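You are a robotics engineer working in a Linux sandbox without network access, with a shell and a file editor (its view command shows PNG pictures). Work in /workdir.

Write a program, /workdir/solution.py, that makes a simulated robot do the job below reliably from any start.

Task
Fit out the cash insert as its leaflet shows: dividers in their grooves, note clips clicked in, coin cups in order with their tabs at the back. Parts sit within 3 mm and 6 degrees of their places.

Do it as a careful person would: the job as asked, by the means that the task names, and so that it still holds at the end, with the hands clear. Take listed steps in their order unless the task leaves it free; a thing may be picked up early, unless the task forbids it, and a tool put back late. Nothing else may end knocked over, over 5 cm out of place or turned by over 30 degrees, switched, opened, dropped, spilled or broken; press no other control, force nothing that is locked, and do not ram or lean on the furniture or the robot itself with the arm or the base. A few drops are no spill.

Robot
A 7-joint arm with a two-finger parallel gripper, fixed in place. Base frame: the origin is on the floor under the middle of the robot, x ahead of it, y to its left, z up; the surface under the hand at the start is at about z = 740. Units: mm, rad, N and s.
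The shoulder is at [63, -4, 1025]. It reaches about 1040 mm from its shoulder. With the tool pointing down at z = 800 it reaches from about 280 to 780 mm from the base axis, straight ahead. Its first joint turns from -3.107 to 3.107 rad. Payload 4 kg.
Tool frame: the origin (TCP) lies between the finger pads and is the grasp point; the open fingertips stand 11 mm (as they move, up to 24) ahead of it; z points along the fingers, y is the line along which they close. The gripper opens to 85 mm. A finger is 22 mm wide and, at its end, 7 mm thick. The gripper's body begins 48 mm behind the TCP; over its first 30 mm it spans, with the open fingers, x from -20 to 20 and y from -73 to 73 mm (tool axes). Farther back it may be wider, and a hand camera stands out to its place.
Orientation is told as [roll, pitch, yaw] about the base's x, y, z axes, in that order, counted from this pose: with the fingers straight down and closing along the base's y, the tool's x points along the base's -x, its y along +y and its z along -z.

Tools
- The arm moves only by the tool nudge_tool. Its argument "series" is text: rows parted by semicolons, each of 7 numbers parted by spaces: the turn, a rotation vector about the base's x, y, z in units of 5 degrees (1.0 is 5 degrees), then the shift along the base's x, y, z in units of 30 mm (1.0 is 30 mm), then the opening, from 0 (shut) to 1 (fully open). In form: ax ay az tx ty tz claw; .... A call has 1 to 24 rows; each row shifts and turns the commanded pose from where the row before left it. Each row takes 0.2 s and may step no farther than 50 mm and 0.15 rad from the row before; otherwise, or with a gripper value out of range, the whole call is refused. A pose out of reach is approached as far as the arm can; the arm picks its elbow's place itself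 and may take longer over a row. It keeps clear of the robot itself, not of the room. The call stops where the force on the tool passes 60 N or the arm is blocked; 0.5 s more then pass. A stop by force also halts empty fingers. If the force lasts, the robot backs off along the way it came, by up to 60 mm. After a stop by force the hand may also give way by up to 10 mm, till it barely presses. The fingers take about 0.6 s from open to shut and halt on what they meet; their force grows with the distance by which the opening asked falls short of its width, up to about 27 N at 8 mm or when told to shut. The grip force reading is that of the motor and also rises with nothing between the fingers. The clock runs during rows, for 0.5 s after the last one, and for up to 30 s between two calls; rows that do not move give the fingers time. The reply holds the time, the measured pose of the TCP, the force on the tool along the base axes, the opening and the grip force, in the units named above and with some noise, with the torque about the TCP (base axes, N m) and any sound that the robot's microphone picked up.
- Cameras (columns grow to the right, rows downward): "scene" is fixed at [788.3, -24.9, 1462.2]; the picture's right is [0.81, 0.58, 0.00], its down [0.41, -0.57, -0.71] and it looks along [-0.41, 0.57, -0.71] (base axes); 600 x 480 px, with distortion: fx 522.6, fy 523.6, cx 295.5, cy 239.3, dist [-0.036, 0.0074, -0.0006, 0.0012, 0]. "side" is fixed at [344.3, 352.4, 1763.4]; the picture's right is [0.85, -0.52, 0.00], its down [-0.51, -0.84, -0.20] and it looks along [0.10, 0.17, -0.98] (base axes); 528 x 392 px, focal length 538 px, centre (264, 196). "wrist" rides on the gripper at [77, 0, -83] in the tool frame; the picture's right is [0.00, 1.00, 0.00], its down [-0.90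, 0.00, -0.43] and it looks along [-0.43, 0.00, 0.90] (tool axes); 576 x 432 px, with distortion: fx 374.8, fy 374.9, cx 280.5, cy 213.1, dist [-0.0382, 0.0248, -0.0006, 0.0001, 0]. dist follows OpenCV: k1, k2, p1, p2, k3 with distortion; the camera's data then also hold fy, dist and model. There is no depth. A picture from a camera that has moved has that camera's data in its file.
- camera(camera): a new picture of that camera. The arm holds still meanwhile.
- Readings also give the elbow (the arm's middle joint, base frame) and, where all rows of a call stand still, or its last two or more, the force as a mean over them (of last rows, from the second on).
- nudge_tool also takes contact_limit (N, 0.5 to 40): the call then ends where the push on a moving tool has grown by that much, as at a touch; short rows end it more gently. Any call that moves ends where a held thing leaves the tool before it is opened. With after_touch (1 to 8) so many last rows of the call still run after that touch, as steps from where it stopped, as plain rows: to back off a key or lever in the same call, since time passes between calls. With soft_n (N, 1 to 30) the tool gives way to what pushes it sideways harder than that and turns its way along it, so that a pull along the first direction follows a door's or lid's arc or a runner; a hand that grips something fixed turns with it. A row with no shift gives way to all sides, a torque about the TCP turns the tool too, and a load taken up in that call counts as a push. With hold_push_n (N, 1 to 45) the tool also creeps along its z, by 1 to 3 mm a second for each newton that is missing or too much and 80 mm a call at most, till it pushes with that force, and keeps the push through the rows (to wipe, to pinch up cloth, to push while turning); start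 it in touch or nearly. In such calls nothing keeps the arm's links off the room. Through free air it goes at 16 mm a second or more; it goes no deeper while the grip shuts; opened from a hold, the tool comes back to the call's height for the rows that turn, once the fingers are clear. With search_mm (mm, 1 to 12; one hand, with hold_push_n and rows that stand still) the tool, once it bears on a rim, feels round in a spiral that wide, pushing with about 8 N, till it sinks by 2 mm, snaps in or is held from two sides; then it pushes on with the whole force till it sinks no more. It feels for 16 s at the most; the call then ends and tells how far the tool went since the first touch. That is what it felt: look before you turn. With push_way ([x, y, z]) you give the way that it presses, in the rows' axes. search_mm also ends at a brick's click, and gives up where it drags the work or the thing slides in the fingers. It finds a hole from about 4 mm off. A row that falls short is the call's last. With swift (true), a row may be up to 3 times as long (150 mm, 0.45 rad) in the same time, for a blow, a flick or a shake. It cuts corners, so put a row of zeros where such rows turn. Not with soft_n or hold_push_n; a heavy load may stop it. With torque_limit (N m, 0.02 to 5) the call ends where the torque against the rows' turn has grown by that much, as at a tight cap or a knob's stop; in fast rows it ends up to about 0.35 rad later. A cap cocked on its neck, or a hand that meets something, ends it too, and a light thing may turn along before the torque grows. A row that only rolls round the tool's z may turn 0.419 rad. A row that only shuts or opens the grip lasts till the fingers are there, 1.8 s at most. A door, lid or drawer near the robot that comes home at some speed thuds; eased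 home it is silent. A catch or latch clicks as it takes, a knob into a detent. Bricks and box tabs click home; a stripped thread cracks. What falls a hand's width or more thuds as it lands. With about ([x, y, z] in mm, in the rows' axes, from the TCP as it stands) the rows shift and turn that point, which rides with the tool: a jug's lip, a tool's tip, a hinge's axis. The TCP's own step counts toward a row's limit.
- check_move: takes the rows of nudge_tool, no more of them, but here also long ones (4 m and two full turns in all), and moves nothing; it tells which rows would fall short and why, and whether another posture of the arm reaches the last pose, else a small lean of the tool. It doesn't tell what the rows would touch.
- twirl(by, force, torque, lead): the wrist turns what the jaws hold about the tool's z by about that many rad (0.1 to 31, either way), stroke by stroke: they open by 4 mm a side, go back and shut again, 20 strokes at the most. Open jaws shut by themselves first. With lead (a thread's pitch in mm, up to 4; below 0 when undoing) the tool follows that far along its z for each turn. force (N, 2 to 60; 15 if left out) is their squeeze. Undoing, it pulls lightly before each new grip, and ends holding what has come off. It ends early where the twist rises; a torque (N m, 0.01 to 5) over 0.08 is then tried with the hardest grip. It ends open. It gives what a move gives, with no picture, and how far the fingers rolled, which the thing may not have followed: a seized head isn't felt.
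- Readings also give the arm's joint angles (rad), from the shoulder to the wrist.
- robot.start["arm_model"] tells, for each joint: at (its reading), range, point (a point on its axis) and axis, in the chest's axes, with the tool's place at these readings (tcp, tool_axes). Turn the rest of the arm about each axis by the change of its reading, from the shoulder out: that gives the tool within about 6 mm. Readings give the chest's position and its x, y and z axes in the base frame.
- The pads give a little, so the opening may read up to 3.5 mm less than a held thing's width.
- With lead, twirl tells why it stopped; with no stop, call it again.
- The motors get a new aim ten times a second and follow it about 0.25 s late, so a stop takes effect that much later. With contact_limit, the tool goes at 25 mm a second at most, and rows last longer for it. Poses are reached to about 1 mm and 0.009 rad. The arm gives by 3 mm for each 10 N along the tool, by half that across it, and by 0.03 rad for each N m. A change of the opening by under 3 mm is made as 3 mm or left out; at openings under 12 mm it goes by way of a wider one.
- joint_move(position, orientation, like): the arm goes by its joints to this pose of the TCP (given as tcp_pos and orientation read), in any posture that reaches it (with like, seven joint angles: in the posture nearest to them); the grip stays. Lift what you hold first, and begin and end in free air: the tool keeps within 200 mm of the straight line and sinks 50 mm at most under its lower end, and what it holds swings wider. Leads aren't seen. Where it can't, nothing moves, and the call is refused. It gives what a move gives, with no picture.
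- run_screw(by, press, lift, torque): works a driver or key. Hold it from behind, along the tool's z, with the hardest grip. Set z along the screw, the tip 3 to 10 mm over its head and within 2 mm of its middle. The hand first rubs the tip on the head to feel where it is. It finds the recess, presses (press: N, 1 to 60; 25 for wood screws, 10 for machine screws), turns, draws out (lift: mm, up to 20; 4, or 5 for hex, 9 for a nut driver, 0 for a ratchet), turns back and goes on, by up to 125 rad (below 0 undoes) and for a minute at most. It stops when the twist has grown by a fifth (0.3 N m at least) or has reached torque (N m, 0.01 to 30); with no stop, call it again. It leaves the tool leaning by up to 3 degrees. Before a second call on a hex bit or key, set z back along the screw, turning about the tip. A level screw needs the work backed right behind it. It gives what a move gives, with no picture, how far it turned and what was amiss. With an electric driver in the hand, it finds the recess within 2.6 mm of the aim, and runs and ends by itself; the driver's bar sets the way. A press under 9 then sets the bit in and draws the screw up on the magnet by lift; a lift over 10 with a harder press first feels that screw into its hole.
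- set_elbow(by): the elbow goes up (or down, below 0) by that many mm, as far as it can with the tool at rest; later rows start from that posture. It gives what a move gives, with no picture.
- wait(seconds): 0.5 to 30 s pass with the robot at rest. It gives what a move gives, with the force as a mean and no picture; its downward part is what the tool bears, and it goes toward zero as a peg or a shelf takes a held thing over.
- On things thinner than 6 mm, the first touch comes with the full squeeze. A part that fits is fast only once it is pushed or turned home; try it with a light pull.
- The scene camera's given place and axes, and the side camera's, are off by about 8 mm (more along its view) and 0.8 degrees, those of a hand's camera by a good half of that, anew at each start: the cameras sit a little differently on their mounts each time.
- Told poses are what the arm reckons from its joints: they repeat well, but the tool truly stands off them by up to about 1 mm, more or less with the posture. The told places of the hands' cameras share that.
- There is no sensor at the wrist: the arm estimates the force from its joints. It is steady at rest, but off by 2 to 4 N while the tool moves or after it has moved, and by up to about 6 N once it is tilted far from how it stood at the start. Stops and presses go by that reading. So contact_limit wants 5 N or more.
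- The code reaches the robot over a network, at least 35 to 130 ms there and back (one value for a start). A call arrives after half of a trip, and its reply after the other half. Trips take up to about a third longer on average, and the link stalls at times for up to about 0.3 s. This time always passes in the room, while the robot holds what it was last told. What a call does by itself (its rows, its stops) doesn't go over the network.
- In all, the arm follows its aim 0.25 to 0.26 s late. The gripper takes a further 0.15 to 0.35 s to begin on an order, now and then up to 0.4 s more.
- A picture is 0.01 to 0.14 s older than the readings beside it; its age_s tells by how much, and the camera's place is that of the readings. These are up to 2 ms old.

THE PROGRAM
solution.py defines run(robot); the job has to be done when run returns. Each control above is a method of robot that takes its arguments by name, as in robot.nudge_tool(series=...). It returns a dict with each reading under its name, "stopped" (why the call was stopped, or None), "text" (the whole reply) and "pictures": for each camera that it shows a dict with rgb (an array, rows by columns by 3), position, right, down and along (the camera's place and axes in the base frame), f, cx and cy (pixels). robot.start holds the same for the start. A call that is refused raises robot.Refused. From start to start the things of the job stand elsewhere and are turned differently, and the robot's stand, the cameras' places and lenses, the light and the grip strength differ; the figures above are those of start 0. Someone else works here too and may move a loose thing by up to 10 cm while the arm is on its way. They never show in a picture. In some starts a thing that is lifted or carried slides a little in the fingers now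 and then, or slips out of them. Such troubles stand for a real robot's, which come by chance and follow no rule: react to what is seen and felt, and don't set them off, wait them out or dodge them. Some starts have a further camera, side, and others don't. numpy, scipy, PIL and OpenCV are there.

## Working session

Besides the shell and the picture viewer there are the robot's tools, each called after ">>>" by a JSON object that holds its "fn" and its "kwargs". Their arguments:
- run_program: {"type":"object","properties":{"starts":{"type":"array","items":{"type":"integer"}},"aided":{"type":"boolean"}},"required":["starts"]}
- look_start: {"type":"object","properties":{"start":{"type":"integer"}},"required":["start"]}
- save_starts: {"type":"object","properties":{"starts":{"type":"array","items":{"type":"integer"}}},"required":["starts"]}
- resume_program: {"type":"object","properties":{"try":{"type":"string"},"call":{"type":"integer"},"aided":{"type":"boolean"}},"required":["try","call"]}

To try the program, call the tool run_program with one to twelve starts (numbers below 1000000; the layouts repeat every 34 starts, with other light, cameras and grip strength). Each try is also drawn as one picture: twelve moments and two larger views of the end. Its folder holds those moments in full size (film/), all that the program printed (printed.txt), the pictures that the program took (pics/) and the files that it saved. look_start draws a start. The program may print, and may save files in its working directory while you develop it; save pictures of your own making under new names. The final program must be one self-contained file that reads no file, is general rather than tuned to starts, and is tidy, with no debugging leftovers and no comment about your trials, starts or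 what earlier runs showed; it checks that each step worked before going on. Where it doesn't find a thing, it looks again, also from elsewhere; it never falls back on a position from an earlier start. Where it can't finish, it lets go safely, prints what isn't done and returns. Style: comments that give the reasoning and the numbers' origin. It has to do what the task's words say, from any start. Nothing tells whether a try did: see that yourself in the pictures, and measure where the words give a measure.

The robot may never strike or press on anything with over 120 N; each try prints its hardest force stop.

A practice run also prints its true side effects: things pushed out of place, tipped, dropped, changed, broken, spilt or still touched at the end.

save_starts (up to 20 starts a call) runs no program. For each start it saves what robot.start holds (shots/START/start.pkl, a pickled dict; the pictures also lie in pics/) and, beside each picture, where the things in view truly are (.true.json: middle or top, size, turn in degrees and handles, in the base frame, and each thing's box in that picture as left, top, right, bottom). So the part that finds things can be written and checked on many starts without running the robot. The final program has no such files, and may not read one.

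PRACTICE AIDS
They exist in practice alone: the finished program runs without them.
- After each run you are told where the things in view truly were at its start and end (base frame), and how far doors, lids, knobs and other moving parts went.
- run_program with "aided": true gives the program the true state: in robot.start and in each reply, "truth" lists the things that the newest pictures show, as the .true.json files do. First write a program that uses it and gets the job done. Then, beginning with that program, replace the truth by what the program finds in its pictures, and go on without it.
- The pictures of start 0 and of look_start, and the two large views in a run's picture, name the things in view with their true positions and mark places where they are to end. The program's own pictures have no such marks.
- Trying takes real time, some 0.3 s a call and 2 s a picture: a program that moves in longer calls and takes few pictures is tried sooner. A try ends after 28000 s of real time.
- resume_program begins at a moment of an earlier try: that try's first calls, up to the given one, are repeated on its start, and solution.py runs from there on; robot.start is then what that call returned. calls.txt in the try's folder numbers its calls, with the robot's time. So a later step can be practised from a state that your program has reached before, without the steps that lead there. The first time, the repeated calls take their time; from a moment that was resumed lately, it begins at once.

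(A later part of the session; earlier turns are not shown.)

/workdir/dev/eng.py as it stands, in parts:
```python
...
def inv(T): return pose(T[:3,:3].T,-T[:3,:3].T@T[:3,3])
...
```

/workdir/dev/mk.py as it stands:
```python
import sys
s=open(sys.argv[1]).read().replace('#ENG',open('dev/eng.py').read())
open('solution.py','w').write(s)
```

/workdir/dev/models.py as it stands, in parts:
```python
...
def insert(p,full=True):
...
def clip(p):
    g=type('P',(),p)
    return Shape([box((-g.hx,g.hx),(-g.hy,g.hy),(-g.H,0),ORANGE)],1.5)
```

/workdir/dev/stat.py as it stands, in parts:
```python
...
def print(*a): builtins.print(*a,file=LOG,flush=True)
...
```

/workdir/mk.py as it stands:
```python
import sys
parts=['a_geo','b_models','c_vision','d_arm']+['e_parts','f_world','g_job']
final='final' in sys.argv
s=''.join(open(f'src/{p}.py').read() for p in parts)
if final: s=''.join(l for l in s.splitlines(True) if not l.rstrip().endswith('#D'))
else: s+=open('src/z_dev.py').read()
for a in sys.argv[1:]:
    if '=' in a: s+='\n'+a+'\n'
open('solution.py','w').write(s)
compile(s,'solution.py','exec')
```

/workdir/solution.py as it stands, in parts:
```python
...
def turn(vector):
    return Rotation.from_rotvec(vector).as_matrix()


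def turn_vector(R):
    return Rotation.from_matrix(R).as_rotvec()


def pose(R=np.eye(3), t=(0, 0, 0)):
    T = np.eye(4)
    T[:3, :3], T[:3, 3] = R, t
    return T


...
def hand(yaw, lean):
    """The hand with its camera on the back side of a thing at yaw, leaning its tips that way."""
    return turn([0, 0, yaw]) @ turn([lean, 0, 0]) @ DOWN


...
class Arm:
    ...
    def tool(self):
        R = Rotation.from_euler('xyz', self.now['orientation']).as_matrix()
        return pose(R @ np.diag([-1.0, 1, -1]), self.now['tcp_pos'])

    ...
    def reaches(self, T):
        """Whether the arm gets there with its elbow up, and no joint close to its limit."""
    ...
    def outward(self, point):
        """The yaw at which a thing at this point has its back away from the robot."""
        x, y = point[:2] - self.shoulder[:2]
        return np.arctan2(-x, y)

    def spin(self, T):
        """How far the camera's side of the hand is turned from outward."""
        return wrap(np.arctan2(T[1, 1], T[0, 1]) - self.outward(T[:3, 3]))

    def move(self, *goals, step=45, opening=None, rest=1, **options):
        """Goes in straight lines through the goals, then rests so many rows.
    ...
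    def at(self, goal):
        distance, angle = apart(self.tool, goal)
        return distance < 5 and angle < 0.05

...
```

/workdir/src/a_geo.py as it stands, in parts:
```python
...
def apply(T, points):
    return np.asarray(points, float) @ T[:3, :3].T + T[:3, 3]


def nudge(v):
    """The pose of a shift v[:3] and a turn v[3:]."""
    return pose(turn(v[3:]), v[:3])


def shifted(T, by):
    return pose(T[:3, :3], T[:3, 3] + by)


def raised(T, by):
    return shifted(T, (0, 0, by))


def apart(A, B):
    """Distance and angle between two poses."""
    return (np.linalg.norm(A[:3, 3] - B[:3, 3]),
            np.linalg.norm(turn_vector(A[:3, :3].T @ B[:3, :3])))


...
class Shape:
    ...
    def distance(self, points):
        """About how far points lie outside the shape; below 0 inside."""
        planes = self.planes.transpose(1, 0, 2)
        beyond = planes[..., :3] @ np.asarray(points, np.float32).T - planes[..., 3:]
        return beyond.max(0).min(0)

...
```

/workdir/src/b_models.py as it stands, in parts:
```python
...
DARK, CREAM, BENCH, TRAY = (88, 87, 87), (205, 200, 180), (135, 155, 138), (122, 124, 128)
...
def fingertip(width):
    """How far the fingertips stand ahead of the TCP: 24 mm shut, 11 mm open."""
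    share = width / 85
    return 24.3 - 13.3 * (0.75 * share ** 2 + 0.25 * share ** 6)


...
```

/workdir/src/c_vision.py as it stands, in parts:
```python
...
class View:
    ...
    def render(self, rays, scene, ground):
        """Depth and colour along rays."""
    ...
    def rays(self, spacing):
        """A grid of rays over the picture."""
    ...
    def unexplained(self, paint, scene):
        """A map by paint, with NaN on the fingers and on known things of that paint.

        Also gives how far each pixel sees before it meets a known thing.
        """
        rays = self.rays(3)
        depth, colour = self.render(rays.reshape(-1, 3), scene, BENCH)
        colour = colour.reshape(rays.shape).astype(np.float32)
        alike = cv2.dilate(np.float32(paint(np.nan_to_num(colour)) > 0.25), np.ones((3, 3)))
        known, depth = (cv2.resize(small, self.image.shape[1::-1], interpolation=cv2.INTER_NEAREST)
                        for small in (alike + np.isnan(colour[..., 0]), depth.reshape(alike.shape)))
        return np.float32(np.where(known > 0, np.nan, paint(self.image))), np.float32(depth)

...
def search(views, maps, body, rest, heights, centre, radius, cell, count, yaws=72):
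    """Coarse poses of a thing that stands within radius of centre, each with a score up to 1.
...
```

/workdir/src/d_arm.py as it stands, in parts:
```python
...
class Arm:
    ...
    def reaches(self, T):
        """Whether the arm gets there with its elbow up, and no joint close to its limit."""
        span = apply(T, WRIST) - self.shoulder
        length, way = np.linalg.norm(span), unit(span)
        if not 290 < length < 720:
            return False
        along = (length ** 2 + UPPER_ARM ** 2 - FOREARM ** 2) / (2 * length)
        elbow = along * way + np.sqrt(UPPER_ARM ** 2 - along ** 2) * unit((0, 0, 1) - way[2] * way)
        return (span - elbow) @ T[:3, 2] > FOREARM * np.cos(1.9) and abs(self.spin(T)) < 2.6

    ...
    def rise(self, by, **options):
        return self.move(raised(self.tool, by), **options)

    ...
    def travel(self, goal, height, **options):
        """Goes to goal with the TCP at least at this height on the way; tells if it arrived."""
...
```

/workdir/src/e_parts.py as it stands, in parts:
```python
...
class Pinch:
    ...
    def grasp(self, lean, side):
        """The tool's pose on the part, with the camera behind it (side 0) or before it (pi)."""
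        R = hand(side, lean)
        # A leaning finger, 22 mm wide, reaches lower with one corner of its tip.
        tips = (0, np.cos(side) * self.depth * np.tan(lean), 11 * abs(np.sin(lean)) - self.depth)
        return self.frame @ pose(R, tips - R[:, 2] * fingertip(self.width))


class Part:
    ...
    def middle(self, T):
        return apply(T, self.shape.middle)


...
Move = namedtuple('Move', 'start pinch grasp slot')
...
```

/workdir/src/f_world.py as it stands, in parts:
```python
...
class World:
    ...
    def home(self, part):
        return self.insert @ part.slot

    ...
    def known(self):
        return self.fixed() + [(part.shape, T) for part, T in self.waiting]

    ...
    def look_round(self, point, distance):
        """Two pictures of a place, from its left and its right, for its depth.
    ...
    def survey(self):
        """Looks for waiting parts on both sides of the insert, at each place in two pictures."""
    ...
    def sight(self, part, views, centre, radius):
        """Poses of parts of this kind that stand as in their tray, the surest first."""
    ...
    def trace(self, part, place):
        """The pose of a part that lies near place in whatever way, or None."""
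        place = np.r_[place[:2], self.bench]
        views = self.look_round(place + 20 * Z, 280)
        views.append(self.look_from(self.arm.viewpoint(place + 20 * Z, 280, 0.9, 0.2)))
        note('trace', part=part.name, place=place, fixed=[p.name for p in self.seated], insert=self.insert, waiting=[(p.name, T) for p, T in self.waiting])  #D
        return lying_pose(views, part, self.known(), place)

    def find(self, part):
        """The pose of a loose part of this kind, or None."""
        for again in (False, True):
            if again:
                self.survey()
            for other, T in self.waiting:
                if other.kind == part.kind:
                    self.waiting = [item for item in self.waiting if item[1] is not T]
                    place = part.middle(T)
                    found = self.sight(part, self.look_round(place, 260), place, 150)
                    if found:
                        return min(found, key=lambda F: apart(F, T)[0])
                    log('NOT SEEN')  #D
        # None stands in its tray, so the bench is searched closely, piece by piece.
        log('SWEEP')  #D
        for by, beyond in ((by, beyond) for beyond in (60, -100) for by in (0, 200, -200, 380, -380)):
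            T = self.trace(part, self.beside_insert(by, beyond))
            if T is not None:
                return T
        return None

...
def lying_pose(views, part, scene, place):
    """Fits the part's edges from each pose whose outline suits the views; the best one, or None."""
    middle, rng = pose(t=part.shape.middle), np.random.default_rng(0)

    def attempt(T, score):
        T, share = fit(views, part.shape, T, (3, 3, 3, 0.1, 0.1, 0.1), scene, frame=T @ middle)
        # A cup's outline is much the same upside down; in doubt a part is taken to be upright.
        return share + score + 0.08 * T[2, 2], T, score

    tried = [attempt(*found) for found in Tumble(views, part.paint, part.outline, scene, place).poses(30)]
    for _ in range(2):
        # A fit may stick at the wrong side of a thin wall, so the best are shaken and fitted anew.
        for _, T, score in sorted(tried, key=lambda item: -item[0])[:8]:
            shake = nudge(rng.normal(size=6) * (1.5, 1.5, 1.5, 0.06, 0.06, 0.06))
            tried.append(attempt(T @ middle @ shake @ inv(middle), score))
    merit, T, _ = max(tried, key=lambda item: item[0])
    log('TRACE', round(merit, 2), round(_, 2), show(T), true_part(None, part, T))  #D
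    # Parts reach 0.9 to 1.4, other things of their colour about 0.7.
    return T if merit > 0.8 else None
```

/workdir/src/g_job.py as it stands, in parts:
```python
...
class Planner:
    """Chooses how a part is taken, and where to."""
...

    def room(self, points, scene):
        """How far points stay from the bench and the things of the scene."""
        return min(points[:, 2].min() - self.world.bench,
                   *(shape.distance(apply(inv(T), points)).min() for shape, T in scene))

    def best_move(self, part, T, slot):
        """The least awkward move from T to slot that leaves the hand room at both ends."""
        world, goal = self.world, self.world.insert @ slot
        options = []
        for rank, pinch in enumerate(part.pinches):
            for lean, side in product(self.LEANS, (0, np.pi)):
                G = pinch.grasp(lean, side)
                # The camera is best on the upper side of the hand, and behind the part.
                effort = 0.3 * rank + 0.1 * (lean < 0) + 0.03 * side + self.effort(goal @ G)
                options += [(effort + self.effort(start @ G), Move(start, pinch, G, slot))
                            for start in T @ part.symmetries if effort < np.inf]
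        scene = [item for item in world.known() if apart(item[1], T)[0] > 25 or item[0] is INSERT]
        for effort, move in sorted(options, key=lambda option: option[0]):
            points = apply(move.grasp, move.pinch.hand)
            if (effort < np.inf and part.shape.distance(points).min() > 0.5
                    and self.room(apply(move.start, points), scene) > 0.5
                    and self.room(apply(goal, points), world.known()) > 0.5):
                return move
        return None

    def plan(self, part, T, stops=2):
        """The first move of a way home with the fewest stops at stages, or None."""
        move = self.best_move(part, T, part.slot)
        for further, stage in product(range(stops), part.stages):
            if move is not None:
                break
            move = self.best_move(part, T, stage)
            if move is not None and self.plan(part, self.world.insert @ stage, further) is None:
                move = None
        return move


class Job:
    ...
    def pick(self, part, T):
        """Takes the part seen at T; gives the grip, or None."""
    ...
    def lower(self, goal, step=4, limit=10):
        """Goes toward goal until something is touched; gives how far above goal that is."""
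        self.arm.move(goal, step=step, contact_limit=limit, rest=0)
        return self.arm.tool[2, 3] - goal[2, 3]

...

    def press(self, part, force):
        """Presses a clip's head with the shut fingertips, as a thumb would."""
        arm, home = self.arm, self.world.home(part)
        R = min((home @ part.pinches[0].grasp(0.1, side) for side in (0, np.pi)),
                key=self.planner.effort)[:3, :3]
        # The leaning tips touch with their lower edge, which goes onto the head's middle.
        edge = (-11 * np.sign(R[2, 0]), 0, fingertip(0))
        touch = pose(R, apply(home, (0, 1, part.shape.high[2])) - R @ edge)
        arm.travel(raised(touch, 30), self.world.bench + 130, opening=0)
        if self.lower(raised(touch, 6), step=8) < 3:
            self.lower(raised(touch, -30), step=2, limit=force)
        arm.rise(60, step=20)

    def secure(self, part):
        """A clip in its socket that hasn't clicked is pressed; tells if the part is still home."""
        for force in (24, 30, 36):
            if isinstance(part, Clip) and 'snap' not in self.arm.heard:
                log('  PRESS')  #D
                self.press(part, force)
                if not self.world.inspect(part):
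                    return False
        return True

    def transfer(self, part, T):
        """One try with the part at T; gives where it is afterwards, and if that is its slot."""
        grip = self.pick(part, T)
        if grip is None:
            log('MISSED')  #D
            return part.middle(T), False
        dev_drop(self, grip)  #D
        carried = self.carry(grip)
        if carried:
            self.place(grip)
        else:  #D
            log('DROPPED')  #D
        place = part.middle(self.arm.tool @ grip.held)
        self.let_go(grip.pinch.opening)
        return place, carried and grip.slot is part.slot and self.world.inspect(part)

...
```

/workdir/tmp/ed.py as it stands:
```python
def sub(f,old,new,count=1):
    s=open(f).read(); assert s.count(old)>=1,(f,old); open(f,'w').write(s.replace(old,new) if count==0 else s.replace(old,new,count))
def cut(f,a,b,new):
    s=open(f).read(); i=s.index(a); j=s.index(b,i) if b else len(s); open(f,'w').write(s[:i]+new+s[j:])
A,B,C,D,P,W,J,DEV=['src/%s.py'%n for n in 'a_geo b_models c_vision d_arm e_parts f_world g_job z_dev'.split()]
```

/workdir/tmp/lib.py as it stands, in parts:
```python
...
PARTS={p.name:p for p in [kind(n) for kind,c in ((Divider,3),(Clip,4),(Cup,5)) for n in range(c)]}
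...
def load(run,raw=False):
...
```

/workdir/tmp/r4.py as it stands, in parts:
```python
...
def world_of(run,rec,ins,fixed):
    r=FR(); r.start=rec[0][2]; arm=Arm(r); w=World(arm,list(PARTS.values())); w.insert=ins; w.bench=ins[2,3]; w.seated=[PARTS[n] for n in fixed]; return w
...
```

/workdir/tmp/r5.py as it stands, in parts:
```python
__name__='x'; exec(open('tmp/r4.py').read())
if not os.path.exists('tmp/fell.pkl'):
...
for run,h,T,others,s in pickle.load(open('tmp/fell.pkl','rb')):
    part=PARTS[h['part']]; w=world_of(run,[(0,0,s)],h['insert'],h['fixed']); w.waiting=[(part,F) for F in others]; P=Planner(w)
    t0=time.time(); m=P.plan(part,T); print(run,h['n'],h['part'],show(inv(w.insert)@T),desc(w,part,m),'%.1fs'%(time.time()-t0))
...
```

View /workdir/tmp/a.png

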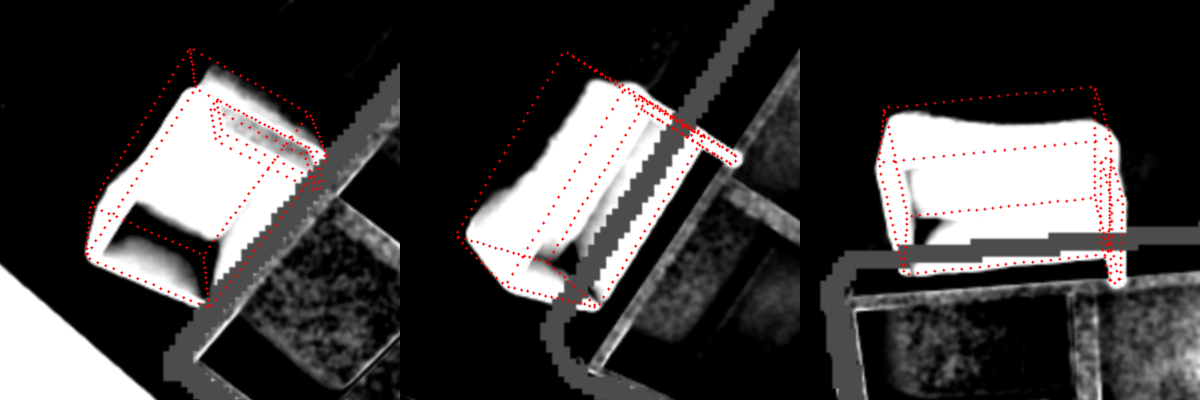

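```bash
cd /workdir && python3 - <<'E'
exec(open('tmp/ed.py').read())
sub(C,"        depth, colour = self.render(rays.reshape(-1, 3), scene, BENCH)\n        colour = colour.reshape","        depth, colour = self.render(rays.reshape(-1, 3), scene, DARK)\n        colour = colour.reshape")
cut(W,"    for _ in range(2):\n        # A fit may stick","    merit, T, _ =",'''    for size in (2, 2, 1, 1):
        # A fit may stick at the wrong side of a thin wall, so the best are shaken and fitted anew.
        for _, T, score in sorted(tried, key=lambda item: -item[0])[:8]:
            shake = nudge(size * rng.normal(size=6) * (1.5, 1.5, 1.5, 0.06, 0.06, 0.06))
            tried.append(attempt(T @ middle @ shake @ inv(middle), score))
''')
E
rm tmp/fell.pkl; sed -i "s/^    part=PARTS\[h\['part'\]\]; w=world_of(run,\[(0,0,s)\]/    if T is None: print(run,h['part'],'NOT FOUND'); continue\n&/" tmp/r5.py; python3 tmp/r5.py | grep -v "^    pinch" | cut -c1-170
```

```text
015_start1 37 divider 1 [117.8  38.   25.9] [-91.8  74.3  82.9] pinch 10 stage1 tilt 0.28 0.91 spin -0.2 -0.4 cam 0.8 1.2s
015_start1 166 note clip 3 [167.3  29.9  12.2] [-17.6  55.   -3.9] pinch 1 home tilt 0.70 0.30 spin -1.3 -1.8 cam 0.3 0.0s
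015_start1 214 white coin cup [-174.2  -66.5    9.7] [-0.6 25.2  0.7] pinch 1 home tilt 0.24 0.20 spin 1.0 1.1 cam -0.2 0.0s
015_start3 35 divider 1 [264.6  18.   16.2] [  2.4 -82.2   6.3] NONE 1.2s
015_start3 81 divider 2 [224.3  36.8  23. ] [-176.7   83.9 -167.1] pinch 8 stage17 tilt 0.46 1.01 spin 0.3 -2.0 cam -0.8 1.5s
015_start3 236 note clip 2 [ 142.7 -144.5   11.6] [ 172.8   89.  -136. ] NONE 0.1s
015_start3 259 note clip 3 [208.3 -57.9  16.3] [-12.5 -61.3 -38.8] pinch 1 stage0 tilt 0.49 0.65 spin 0.8 -0.3 cam 0.5 0.0s
015_start3 284 note clip 4 [298.5 -45.4  13.3] [-53.   -0.9  -2.9] pinch 0 home tilt 0.33 0.60 spin 0.2 -0.1 cam 0.6 0.0s
015_start4 35 divider 1 [187.6  82.7  23.9] [-175.1   64.2    8.7] NONE 1.2s
015_start4 196 note clip 2 [155.6  50.8  20.1] [ -8.9 -18.6   4.9] pinch 1 home tilt 0.45 0.75 spin 1.8 1.5 cam 0.7 0.0s
015_start4 385 red coin cup [-114.2    7.    40.4] [-68.4   0.5 -38.4] pinch 0 stage2 tilt 0.50 0.70 spin 2.3 0.1 cam -0.6 0.1s
015_start8 86 divider 3 [95.6 37.5 24.4] [-91.9  74.8  90.3] pinch 2 stage3 tilt 0.54 0.66 spin 0.1 0.1 cam 0.6 0.2s
015_start8 132 note clip 2 [104.7  72.7  15.7] [-22.9  -0.2   0.3] pinch 0 home tilt 0.20 0.20 spin 0.1 -0.1 cam 0.2 0.0s
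015_start8 155 note clip 3 [316.9   7.3  48.7] [10.4  0.1 -0.3] pinch 0 home tilt 0.28 0.10 spin 0.5 -0.0 cam 0.1 0.0s
015_start8 178 note clip 4 [222.1  49.5  15. ] [-14.8  -4.7 136.8] pinch 1 home tilt 0.26 0.10 spin -2.0 1.7 cam 0.1 0.0s
015_start8 242 yellow coin cup [-175.3   50.1    7.5] [-0.1 21.2 -3.1] pinch 1 home tilt 0.17 0.20 spin 1.2 1.3 cam -0.2 0.0s
015_start8 265 green coin cup [-42.8 -64.7  23.9] [19.8 -6.2 15.7] pinch 0 home tilt 0.22 0.15 spin 0.1 -0.1 cam -0.1 0.0s
015_start8 288 blue coin cup [-178.   -63.5    6.3] [-0.5 19.1 -3.5] pinch 1 home tilt 0.19 0.15 spin 1.1 1.6 cam -0.1 0.0s
015_start8 311 red coin cup [-86.5 -23.1  56.9] [ -5.1 -10.4 -12.8] pinch 0 home tilt 0.18 0.10 spin -0.5 0.1 cam 0.1 0.0s
```

```bash
cd /workdir && python3 - <<'E'
s=''.join(open(f'src/{p}.py').read() for p in ['a_geo','b_models','c_vision','d_arm'])
s+='''
import pickle
def log(*a): pass
def run(robot):
    arm=Arm(robot); rng=np.random.default_rng(0); out=[]
    arm.move(pose(hand(-0.8,0.1),(400,400,920)))
    for k in range(400):
        r=rng.uniform(420,800); a=0.8+rng.uniform(-.5,.5); p=np.array([r*np.cos(a),r*np.sin(a),rng.uniform(760,880)])
        d=rng.uniform(0,2*np.pi); t=rng.uniform(0.3,1.1); sp=rng.uniform(-3,3)
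        T=pose(turn(t*np.array([np.cos(d),np.sin(d),0]))@hand(arm.outward(p)+sp,0),p)
        M=pose(hand(arm.outward(p)+sp/2,0.1),(p+arm.tool[:3,3])/2)
        rows=[]; at=arm.tool
        for g in (M,T):
            rows.append(np.r_[turn_vector(g[:3,:3]@at[:3,:3].T)/np.radians(5),(g-at)[:3,3]/30,1]); at=g
        try: o=robot.check_move(series='; '.join(' '.join('%.4f'%v for v in r) for r in rows))
        except robot.Refused as e: o={'text':'REF '+str(e)}
        out.append((T,{k:v for k,v in o.items() if k!='pictures'},arm.reaches(T),arm.spin(T),arm.shoulder))
    pickle.dump(out,open('chk.pkl','wb'))
'''
open('solution.py','w').write(s)
E
```

```text
(no output)
```

>>> {"fn": "run_program", "kwargs": {"starts": [0], "aided": true}}

```text
start 0: the program ran to its end; ended at 64 s after 401 calls; force stops 0; side effects: none; picture: runs/016_start0/film.png
truly, at the start (base frame, mm): spare cash insert middle [408.0, 531.0, 760.0], turned -46.0 degrees; note divider middle [594.0, 435.0, 769.0], turned -40.0 degrees; note divider middle [630.0, 404.0, 769.0], turned -40.0 degrees; note divider middle [667.0, 373.0, 769.0], turned -40.0 degrees; coin cup middle [149.0, 680.0, 769.0], turned -45.0 degrees; coin cup middle [292.0, 825.0, 769.0], turned -45.0 degrees; coin cup middle [279.0, 698.0, 769.0], turned -45.0 degrees; coin cup middle [205.0, 624.0, 769.0], turned -45.0 degrees; coin cup middle [222.0, 754.0, 769.0], turned -45.0 degrees; note clip middle [491.0, 332.0, 770.0], turned -40.0 degrees; note clip middle [521.0, 306.0, 770.0], turned -40.0 degrees; note clip middle [552.0, 280.0, 770.0], turned -40.0 degrees; note clip middle [582.0, 254.0, 770.0], turned -40.0 degrees; narrow parts tray middle [579.0, 343.0, 759.0],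 turned -40.0 degrees
truly, at the end (base frame, mm): spare cash insert middle [408.0, 531.0, 760.0], turned -46.0 degrees; note divider middle [594.0, 435.0, 769.0], turned -40.0 degrees; note divider middle [630.0, 404.0, 769.0], turned -40.0 degrees; note divider middle [667.0, 373.0, 769.0], turned -40.0 degrees; coin cup middle [149.0, 680.0, 769.0], turned -45.0 degrees; coin cup middle [292.0, 825.0, 769.0], turned -45.0 degrees; coin cup middle [279.0, 698.0, 769.0], turned -45.0 degrees; coin cup middle [205.0, 624.0, 769.0], turned -45.0 degrees; coin cup middle [222.0, 754.0, 769.0], turned -45.0 degrees; note clip middle [491.0, 332.0, 770.0], turned -40.0 degrees; note clip middle [521.0, 306.0, 770.0], turned -40.0 degrees; note clip middle [552.0, 280.0, 770.0], turned -40.0 degrees; note clip middle [582.0, 254.0, 770.0], turned -40.0 degrees; narrow parts tray middle [579.0, 343.0, 759.0], turned -40.0 degrees; narrow parts tray middle [250.0, 726.0, 746.0], turned -45.0 degrees; cash insert leaflet middle [694.0, 708.0, 873.0], turned -40.0 degrees
```

```bash
cd /workdir && python3 - <<'E'
import pickle,numpy as np,collections,re
out=pickle.load(open('runs/016_start0/chk.pkl','rb'))
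c=collections.Counter(re.sub(r'[-\d.]+','#',o[1]['text'])[:260] for o in out)
for k,v in c.most_common(8): print(v,repr(k))
print(out[0][1].keys())
E
```

```text
304 'every row is in reach'
55 'would fall short: row # (row #: joint # at its end (# is at the shoulder); short by # mm and # rad; no clear posture reaches the last pose from here; it does with the tool turned by [#, #, #] rad about the base axes)'
21 'would fall short: row # (row #: joint # at its end (# is at the shoulder); short by # mm and # rad; no clear posture reaches the last pose from here)'
11 'would fall short: row # (row #: the arm is stretched; short by # mm and # rad; no clear posture reaches the last pose from here)'
4 'would fall short: row # (row #: the arm is stretched; short by # mm and # rad; no clear posture reaches the last pose from here; it does with the tool turned by [#, #, #] rad about the base axes)'
3 'would fall short: row # (row #: joint #, # at its end (# is at the shoulder); short by # mm and # rad; no clear posture reaches the last pose from here; it does with the tool turned by [#, #, #] rad about the base axes)'
2 'would fall short: row # (row #: joint #, # at its end (# is at the shoulder); short by # mm and # rad; no clear posture reaches the last pose from here)'
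dict_keys(['stopped', 'text', 'every row is in reach', 'truth'])
```

```bash
cd /workdir && python3 - <<'E'
import pickle,numpy as np,collections,re
out=pickle.load(open('runs/016_start0/chk.pkl','rb'))
rows=[]
for T,o,r,sp,sh in out:
    span=T[:3,3]-309.5*T[:3,2]-sh; L=np.linalg.norm(span); way=span/L
    al=(L*L+420**2-315**2)/(2*L); up=np.array([0,0,1])-way[2]*way; up/=np.linalg.norm(up)
    el=al*way+np.sqrt(max(0,420**2-al**2))*up; j6=np.arccos(np.clip((span-el)@T[:3,2]/315,-1,1))
    ok=o['text'].startswith('every'); m=re.search(r'joint [\d, ]+|stretched',o['text'])
    rows.append((ok,r,round(L),round(j6,2),round(sp,1),round(np.arccos(-T[2,2]),2),m and m[0]))
print(collections.Counter((r[0],bool(r[1])) for r in rows))
print('mine yes, theirs no',[r[2:] for r in rows if r[1] and not r[0]])
print('mine no, theirs yes (spin ok)',sorted([tuple(map(float,r[2:5])) for r in rows if not r[1] and r[0] and abs(r[4])<2.6]))
print('near',sorted([(r[2],r[0],r[6]) for r in rows if r[2]<300 and abs(r[4])<2.6]))
print('spin',[(float(r[4]),r[0]) for r in rows if abs(r[4])>=2.6 and 290<r[2]<720 and r[3]<1.9])
E
```

```text
Counter({(True, True): 238, (False, False): 96, (True, False): 66})
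mine yes, theirs no []
mine no, theirs yes (spin ok) [(239.0, 1.02, -1.1), (244.0, 0.37, 2.0), (246.0, 0.78, -1.7), (248.0, 1.22, -0.1), (262.0, 0.94, -0.5), (264.0, 0.99, 0.8), (277.0, 0.32, -1.6), (278.0, 0.62, 0.2), (632.0, 1.91, 0.1), (658.0, 1.97, -2.0), (659.0, 1.92, -1.6), (676.0, 1.91, 0.1), (681.0, 1.97, -1.5), (690.0, 1.94, 0.8), (716.0, 1.95, -0.4), (716.0, 2.14, -2.2), (720.0, 1.94, 1.7), (726.0, 1.8, 0.4), (727.0, 1.97, -0.6), (729.0, 1.65, -1.0), (734.0, 1.71, -0.5), (734.0, 2.08, -1.7), (735.0, 2.01, -0.4), (735.0, 2.15, -2.5), (736.0, 1.91, 0.8), (737.0, 1.78, 2.0), (739.0, 1.96, 0.9), (741.0, 1.84, 1.3)]
near [(136, False, 'joint 4 '), (137, False, 'joint 4 '), (177, False, 'joint 4 '), (201, False, 'joint 4 '), (215, False, 'joint 4 '), (223, False, 'joint 4 '), (226, False, 'joint 4 '), (239, True, None), (244, True, None), (246, True, None), (248, True, None), (262, True, None), (264, True, None), (277, True, None), (278, True, None), (296, True, None), (296, True, None), (297, True, None)]
spin [(-3.0, True), (-2.7, True), (2.6, True), (2.6, True), (-2.9, True), (-2.9, True), (-3.1, True), (-2.8, True), (-2.6, True), (-2.6, True), (-2.7, True), (-3.0, True), (-2.7, True), (-2.8, True), (2.8, True), (2.8, True), (2.8, True), (2.6, True), (-2.6, True), (-2.8, True), (-2.8, True), (2.9, True), (2.9, True), (-2.9, True), (2.6, True), (-2.7, True), (-2.7, True), (2.9, True), (2.9, True), (-2.7, True), (-2.7, True), (-2.8, True), (2.6, True)]
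```

```bash
cd /workdir && python3 - <<'E'
exec(open('tmp/ed.py').read())
sub(D,"290 < length < 720","255 < length < 715"); sub(D,"np.cos(1.9) and abs(self.spin(T)) < 2.6","np.cos(1.96) and abs(self.spin(T)) < 2.9")
cut(J,"    def room(self","    def best_move",'''    def room(self, points, scene):
        """How far each point stays from the bench and the things of the scene."""
        return np.min([points[:, 2] - self.world.bench]
                      + [shape.distance(apply(inv(T), points)) for shape, T in scene], axis=0)

''')
cut(J,"        scene = [item for item in world.known()","    def plan(",'''        scene = world.known()
        for effort, move in sorted(options, key=lambda option: option[0]):
            points = apply(move.grasp, move.pinch.hand)
            if effort < np.inf and part.shape.distance(points).min() > 0.5 and all(
                    self.room(apply(end, points), scene).min() > 0.5 for end in (move.start, goal)):
                return move
        return None

''')
sub(J,'''        return move


class Job:''','''        return move

    def poke(self, point):
        """A pose of the shut hand with the lower edge of its leaning tips at point."""
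        turns = [hand(self.arm.outward(point), lean) for lean in self.LEANS if lean > 0]
        return min((pose(R, point - R @ (-11, 0, fingertip(0))) for R in turns), key=self.effort)

    def way_out(self, part, T):
        """The level direction in which a part has most room."""
        points, scene = apply(T, part.shape.points), self.world.known()
        return max((turn([0, 0, k * np.pi / 6]) @ X for k in range(12)), key=lambda way: sum(
            np.minimum(self.room(points + by * way + 5 * Z, scene), 15).sum() for by in (10, 20, 30)))


class Job:''')
cut(J,"    def press(self","    def secure(",'''    def poke(self, point, force):
        """Presses on a point with the shut fingertips, as a thumb would."""
        touch = self.planner.poke(point)
        if self.arm.travel(raised(touch, 45), self.world.bench + 140, opening=0):
            if self.lower(raised(touch, 15), step=8) < 3:
                self.lower(raised(touch, -30), step=2, limit=force)

    def drag(self, part, T):
        """Draws a part that the fingers can't get round toward open space."""
        log('DRAG')  #D
        self.poke(apply(T, part.pinches[0].frame[:3, 3]), 6)
        self.lower(shifted(self.arm.tool, 30 * self.planner.way_out(part, T)))
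        self.arm.rise(60, step=20)

''')
sub(J,"                self.press(part, force)\n","                self.poke(apply(self.world.home(part), (0, 1, part.shape.high[2])), force)\n                self.arm.rise(60, step=20)\n")
sub(J,'''        grip = self.pick(part, T)
        if grip is None:
''','''        if self.planner.plan(part, T) is None:
            self.drag(part, T)
            return part.middle(T), False
        grip = self.pick(part, T)
        if grip is None:
''')
sub(J,'''            if T is None:
                T = world.find(part)
''','''            if T is not None and world.next_waiting(part) and self.planner.plan(part, T) is None:
                # Its like may be what is in the way, so they are taken first.
                log('LATER')  #D
                world.waiting.append((part, T))
                T = None
            if T is None:
                T = world.find(part)
''')
cut(W,"    def find(self","        # None stands in its tray",'''    def next_waiting(self, part):
        return next((item for item in self.waiting if item[0].kind == part.kind), None)

    def find(self, part):
        """The pose of a loose part of this kind, or None."""
        for again in (False, True):
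            if again:
                self.survey()
            while item := self.next_waiting(part):
                self.waiting = [other for other in self.waiting if other is not item]
                place = part.middle(item[1])
                found = self.sight(part, self.look_round(place, 260), place, 150)
                T = min(found, key=lambda F: apart(F, item[1])[0]) if found else self.trace(part, place)
                if T is not None:
                    self.waiting = [other for other in self.waiting if apart(other[1], T)[0] > 25]
                    return T
                log('NOT SEEN')  #D
''')
sub(W,"        # None stands in its tray","        # None stands in its tray")
E
python3 mk.py DROP=0.7 && python3 tmp/r5.py | grep -v "^    pinch" | cut -c1-170 | grep -E "NONE|stage"; cat > tmp/r8.py <<'E'
__name__='x'; exec(open('tmp/r4.py').read())
log=lambda *a:None
for d in sorted(glob.glob('runs/01[345]_start*')):
    V,sv,rec=load(d[5:]); ns=sorted(V); views=[V[n] for n in ns[3:7]]
    w=world_of(d,rec,sv['insert'],[]); t0=time.time()
    kinds={p.kind:p for p in w.parts}; w.waiting=[(p,T) for p in kinds.values() for T in w.sight(p,views,w.insert[:3,3],560)]; t1=time.time()
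    tr={tuple(t['centre']):t for v in views for t in v.truth if 'insert' not in t['name']}
    false=sum(min(np.linalg.norm(p.middle(T)-c) for c in tr)>20 for p,T in w.waiting)
    out=[]
    for part in w.parts:
        it=w.next_waiting(part)
        if it is None: out.append('--'); w.seated.append(part); continue
        w.waiting=[o for o in w.waiting if o is not it]; m=Planner(w).plan(part,it[1]); w.seated.append(part)
        if m is None: out.append('NONE'); continue
        B=w.insert@m.slot@m.grasp; out.append(('p%d'%part.pinches.index(m.pinch) if m.pinch is not part.pinches[0] else '')+('S' if m.slot is not part.slot else '')+'%.2f'%np.arcsin(B[2,0])+('r' if m.grasp[1,0]<0 else ''))
    print(d[5:],'%.0fs'%(t1-t0),'false',false,' '.join(out),flush=True)
E
python3 tmp/r8.py
```

```text
015_start1 37 divider 1 [117.8  38.   25.9] [-91.8  74.3  82.9] pinch 9 stage0 tilt 0.87 0.86 spin -0.2 2.7 cam -0.8 0.1s
015_start3 35 divider 1 [264.6  18.   16.2] [  2.4 -82.2   6.3] NONE 2.1s
013_start1 15s false 0 0.10 0.10 0.10 0.10 0.10 0.10 0.10 0.10 0.70 0.20 0.10 0.40
013_start10 14s false 0 0.10 0.10 0.10 0.10 0.10 0.10 0.10 0.10 0.45 0.10 0.10 0.15
013_start16 15s false 0 0.10 0.10 0.10 0.10 0.10 0.10 0.10 -0.15 0.30 0.10 0.10 0.10
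013_start2 15s false 0 0.10 0.10 0.10 0.10 0.10 0.10 0.10 0.10 0.35 0.10 0.10 0.10
013_start22 15s false 0 0.10 0.10 0.10 0.10 0.10 0.10 0.10 0.10 0.10 0.10 0.10 0.10
013_start28 16s false 0 0.10 0.10 0.10 0.40 0.30 0.25 0.25 0.10 0.50 0.10 0.10 0.20
014_start0 16s false 0 0.10 0.10 0.10 0.30 0.20 0.15 0.15 0.10 0.75 0.25 0.10 0.40
014_start1 16s false 0 0.10 0.10 0.10 0.10 0.10 0.10 0.10 0.10 0.70 0.20 0.10 0.40
014_start10 15s false 0 0.10 0.10 0.10 0.10 0.10 0.10 0.10 0.10 0.45 0.10 0.10 0.15
014_start12 15s false 0 0.10 0.10 0.10 0.10 0.10 0.10 0.10 0.10 0.15 0.10 0.10 0.10
014_start5 14s false 0 0.10 0.10 0.10 0.20 0.10 0.10 0.10 0.10 0.65 0.15 0.10 0.35
014_start6 14s false 0 0.10 0.10 0.10 0.10 0.10 0.10 0.10 0.10 0.35 0.10 0.10 0.10
014_start7 14s false 0 0.10 0.10 0.10 0.10 0.10 0.10 0.10 0.10 0.45 0.10 0.10 0.15
014_start9 14s false 0 0.10 0.10 0.10 0.10 0.10 0.10 0.10 0.10 0.40 0.10 0.10 0.10
015_start1 14s false 1 0.10 0.10 0.60 0.10 0.10 0.10 0.10 0.10 S0.55r 0.20 0.10 0.40
015_start16 14s false 0 0.10 0.10 0.10 0.10 0.10 0.10 0.10 -0.15 0.30 0.10 0.10 0.10
015_start22 14s false 0 0.10 0.10 0.10 0.10 0.10 0.10 0.10 0.10 0.10 0.10 0.10 0.10
015_start3 14s false 0 0.10 0.10 0.10 0.25 0.20 0.15 0.15 0.10 0.70 0.20 0.10 0.35
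015_start4 14s false 0 0.10 0.10 0.10 0.10 0.10 0.10 0.10 0.10 0.25 0.10 0.10 0.10
015_start8 14s false 0 0.10 0.10 0.10 0.10 0.10 0.10 0.10 0.10 0.15 0.10 0.10 0.10Traceback (most recent call last):
  File "/workdir/tmp/r5.py", line 28, in <module>
    rows.append((P.effort(start@G)<9,len(g2)>0,part.shape.distance(pts).min(),P.room(apply(start,pts),w.known()),max([P.room(apply(g,pts),w.known()) for g in g2],default=-99),lean))
                                                                                                                 ~~~^^^^^^^^^^^^^^^^^^^^^^^^^^^^^^^^^^^^^^^^^^^^^^^^^^^^^^^^^^
ValueError: The truth value of an array with more than one element is ambiguous. Use a.any() or a.all()
```

```bash
cd /workdir && python3 - <<'E'
exec(open('tmp/ed.py').read())
cut(J,"    def best_move","    def poke(",'''    def best_move(self, part, T, slots):
        """The least awkward move from T to one of the slots with room for the hand at both ends."""
        insert, scene, options = self.world.insert, self.world.known(), []
        for (rank, pinch), lean, side in product(enumerate(part.pinches), self.LEANS, (0, np.pi)):
            G = pinch.grasp(lean, side)
            for start in T @ part.symmetries:
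                # The camera is best on the upper side of the hand, and behind the part.
                effort = 0.3 * min(rank, 3) + 0.1 * (lean < 0) + 0.03 * side + self.effort(start @ G)
                options += [(effort + self.effort(insert @ slot @ G), Move(start, pinch, G, slot))
                            for slot in slots if effort < np.inf]
        for effort, move in sorted(options, key=lambda option: option[0]):
            points, ends = apply(move.grasp, move.pinch.hand), (move.start, insert @ move.slot)
            if effort < np.inf and part.shape.distance(points).min() > 0.5 and all(
                    self.room(apply(end, points), scene).min() > 0.5 for end in ends):
                return move
        return None

    def plan(self, part, T):
        """The first move of the way home with the fewest stops at stages, or None."""
        slots, others = [part.slot], part.stages
        while slots:
            move = self.best_move(part, T, slots)
            if move is not None:
                return move
            onward = [self.best_move(part, self.world.insert @ stage, slots) for stage in others]
            slots = [stage for stage, move in zip(others, onward) if move]
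            others = [stage for stage, move in zip(others, onward) if not move]
        return None

''')
sub(J,"effort = 0.3 * min(rank, 3) + 0.1","effort = 0.4 * rank ** 0.5 + 0.1")
E
sed -i 's/^    if m is not None and .all. not in sys.argv: continue/    continue/' tmp/r5.py; python3 mk.py DROP=0.7 && python3 tmp/r5.py | cut -c1-170 | grep -E "NONE|stage"; python3 - <<'E'
__name__='x'; exec(open('/workdir/tmp/r4.py').read())
d='runs/015_start1'; V,sv,rec=load(d[5:]); ns=sorted(V); views=[V[n] for n in ns[3:7]]; w=world_of(d,rec,sv['insert'],[])
show0=show; show=lambda T: show0(inv(w.insert)@T)
w.sight(PARTS['divider 1'],views,w.insert[:3,3],560)
E
```

```text
015_start1 37 divider 1 [117.8  38.   25.9] [-91.8  74.3  82.9] pinch 10 stage17 tilt 0.28 0.91 spin -0.2 1.1 cam 0.8 0.9s
015_start3 35 divider 1 [264.6  18.   16.2] [  2.4 -82.2   6.3] NONE 2.1s
015_start3 81 divider 2 [224.3  36.8  23. ] [-176.7   83.9 -167.1] pinch 8 stage17 tilt 0.46 1.01 spin 0.3 -2.0 cam -0.8 1.0s
015_start3 236 note clip 2 [ 142.7 -144.5   11.6] [ 172.8   89.  -136. ] NONE 0.1s
015_start3 259 note clip 3 [208.3 -57.9  16.3] [-12.5 -61.3 -38.8] pinch 1 stage1 tilt 0.44 0.69 spin 0.8 -0.2 cam 0.6 0.1s
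015_start4 35 divider 1 [187.6  82.7  23.9] [-175.1   64.2    8.7] NONE 1.7s
015_start4 385 red coin cup [-114.2    7.    40.4] [-68.4   0.5 -38.4] pinch 0 stage0 tilt 0.50 0.70 spin -0.9 0.1 cam 0.6 0.2s
015_start8 86 divider 3 [95.6 37.5 24.4] [-91.9  74.8  90.3] pinch 2 stage7 tilt 0.59 0.61 spin 0.1 -0.0 cam 0.6 1.0s
  sight divider [206. 255.   4.] [ 0. -0. 92.] 0.71 0.32
  sight divider [154.9 253.4   4. ] [ 0. -0. 92.] 0.58 0.34
  sight divider [126.6 312.6   4. ] [  -0.    -0.  -153.8] 0.47 0.39
  sight divider [232.7 125.6   4.1] [  0.   -0.  174.6] 0.46 0.88
  sight divider [-68.1 239.5   4. ] [ 0.  -0.  91.8] 0.46 0.23
  sight divider [ 264.8 -168.7    4. ] [ 0.  -0.  88.5] 0.44 0.09
  sight divider [280.4 121.1   4.1] [ -0.   -0.  174.7] 0.44 0.89
  sight divider [248.3 304.6   4. ] [  -0.    -0.  -167.4] 0.43 0.31
  sight divider [105.8 304.1   4. ] [  0.   -0.  179.6] 0.42 0.19
```

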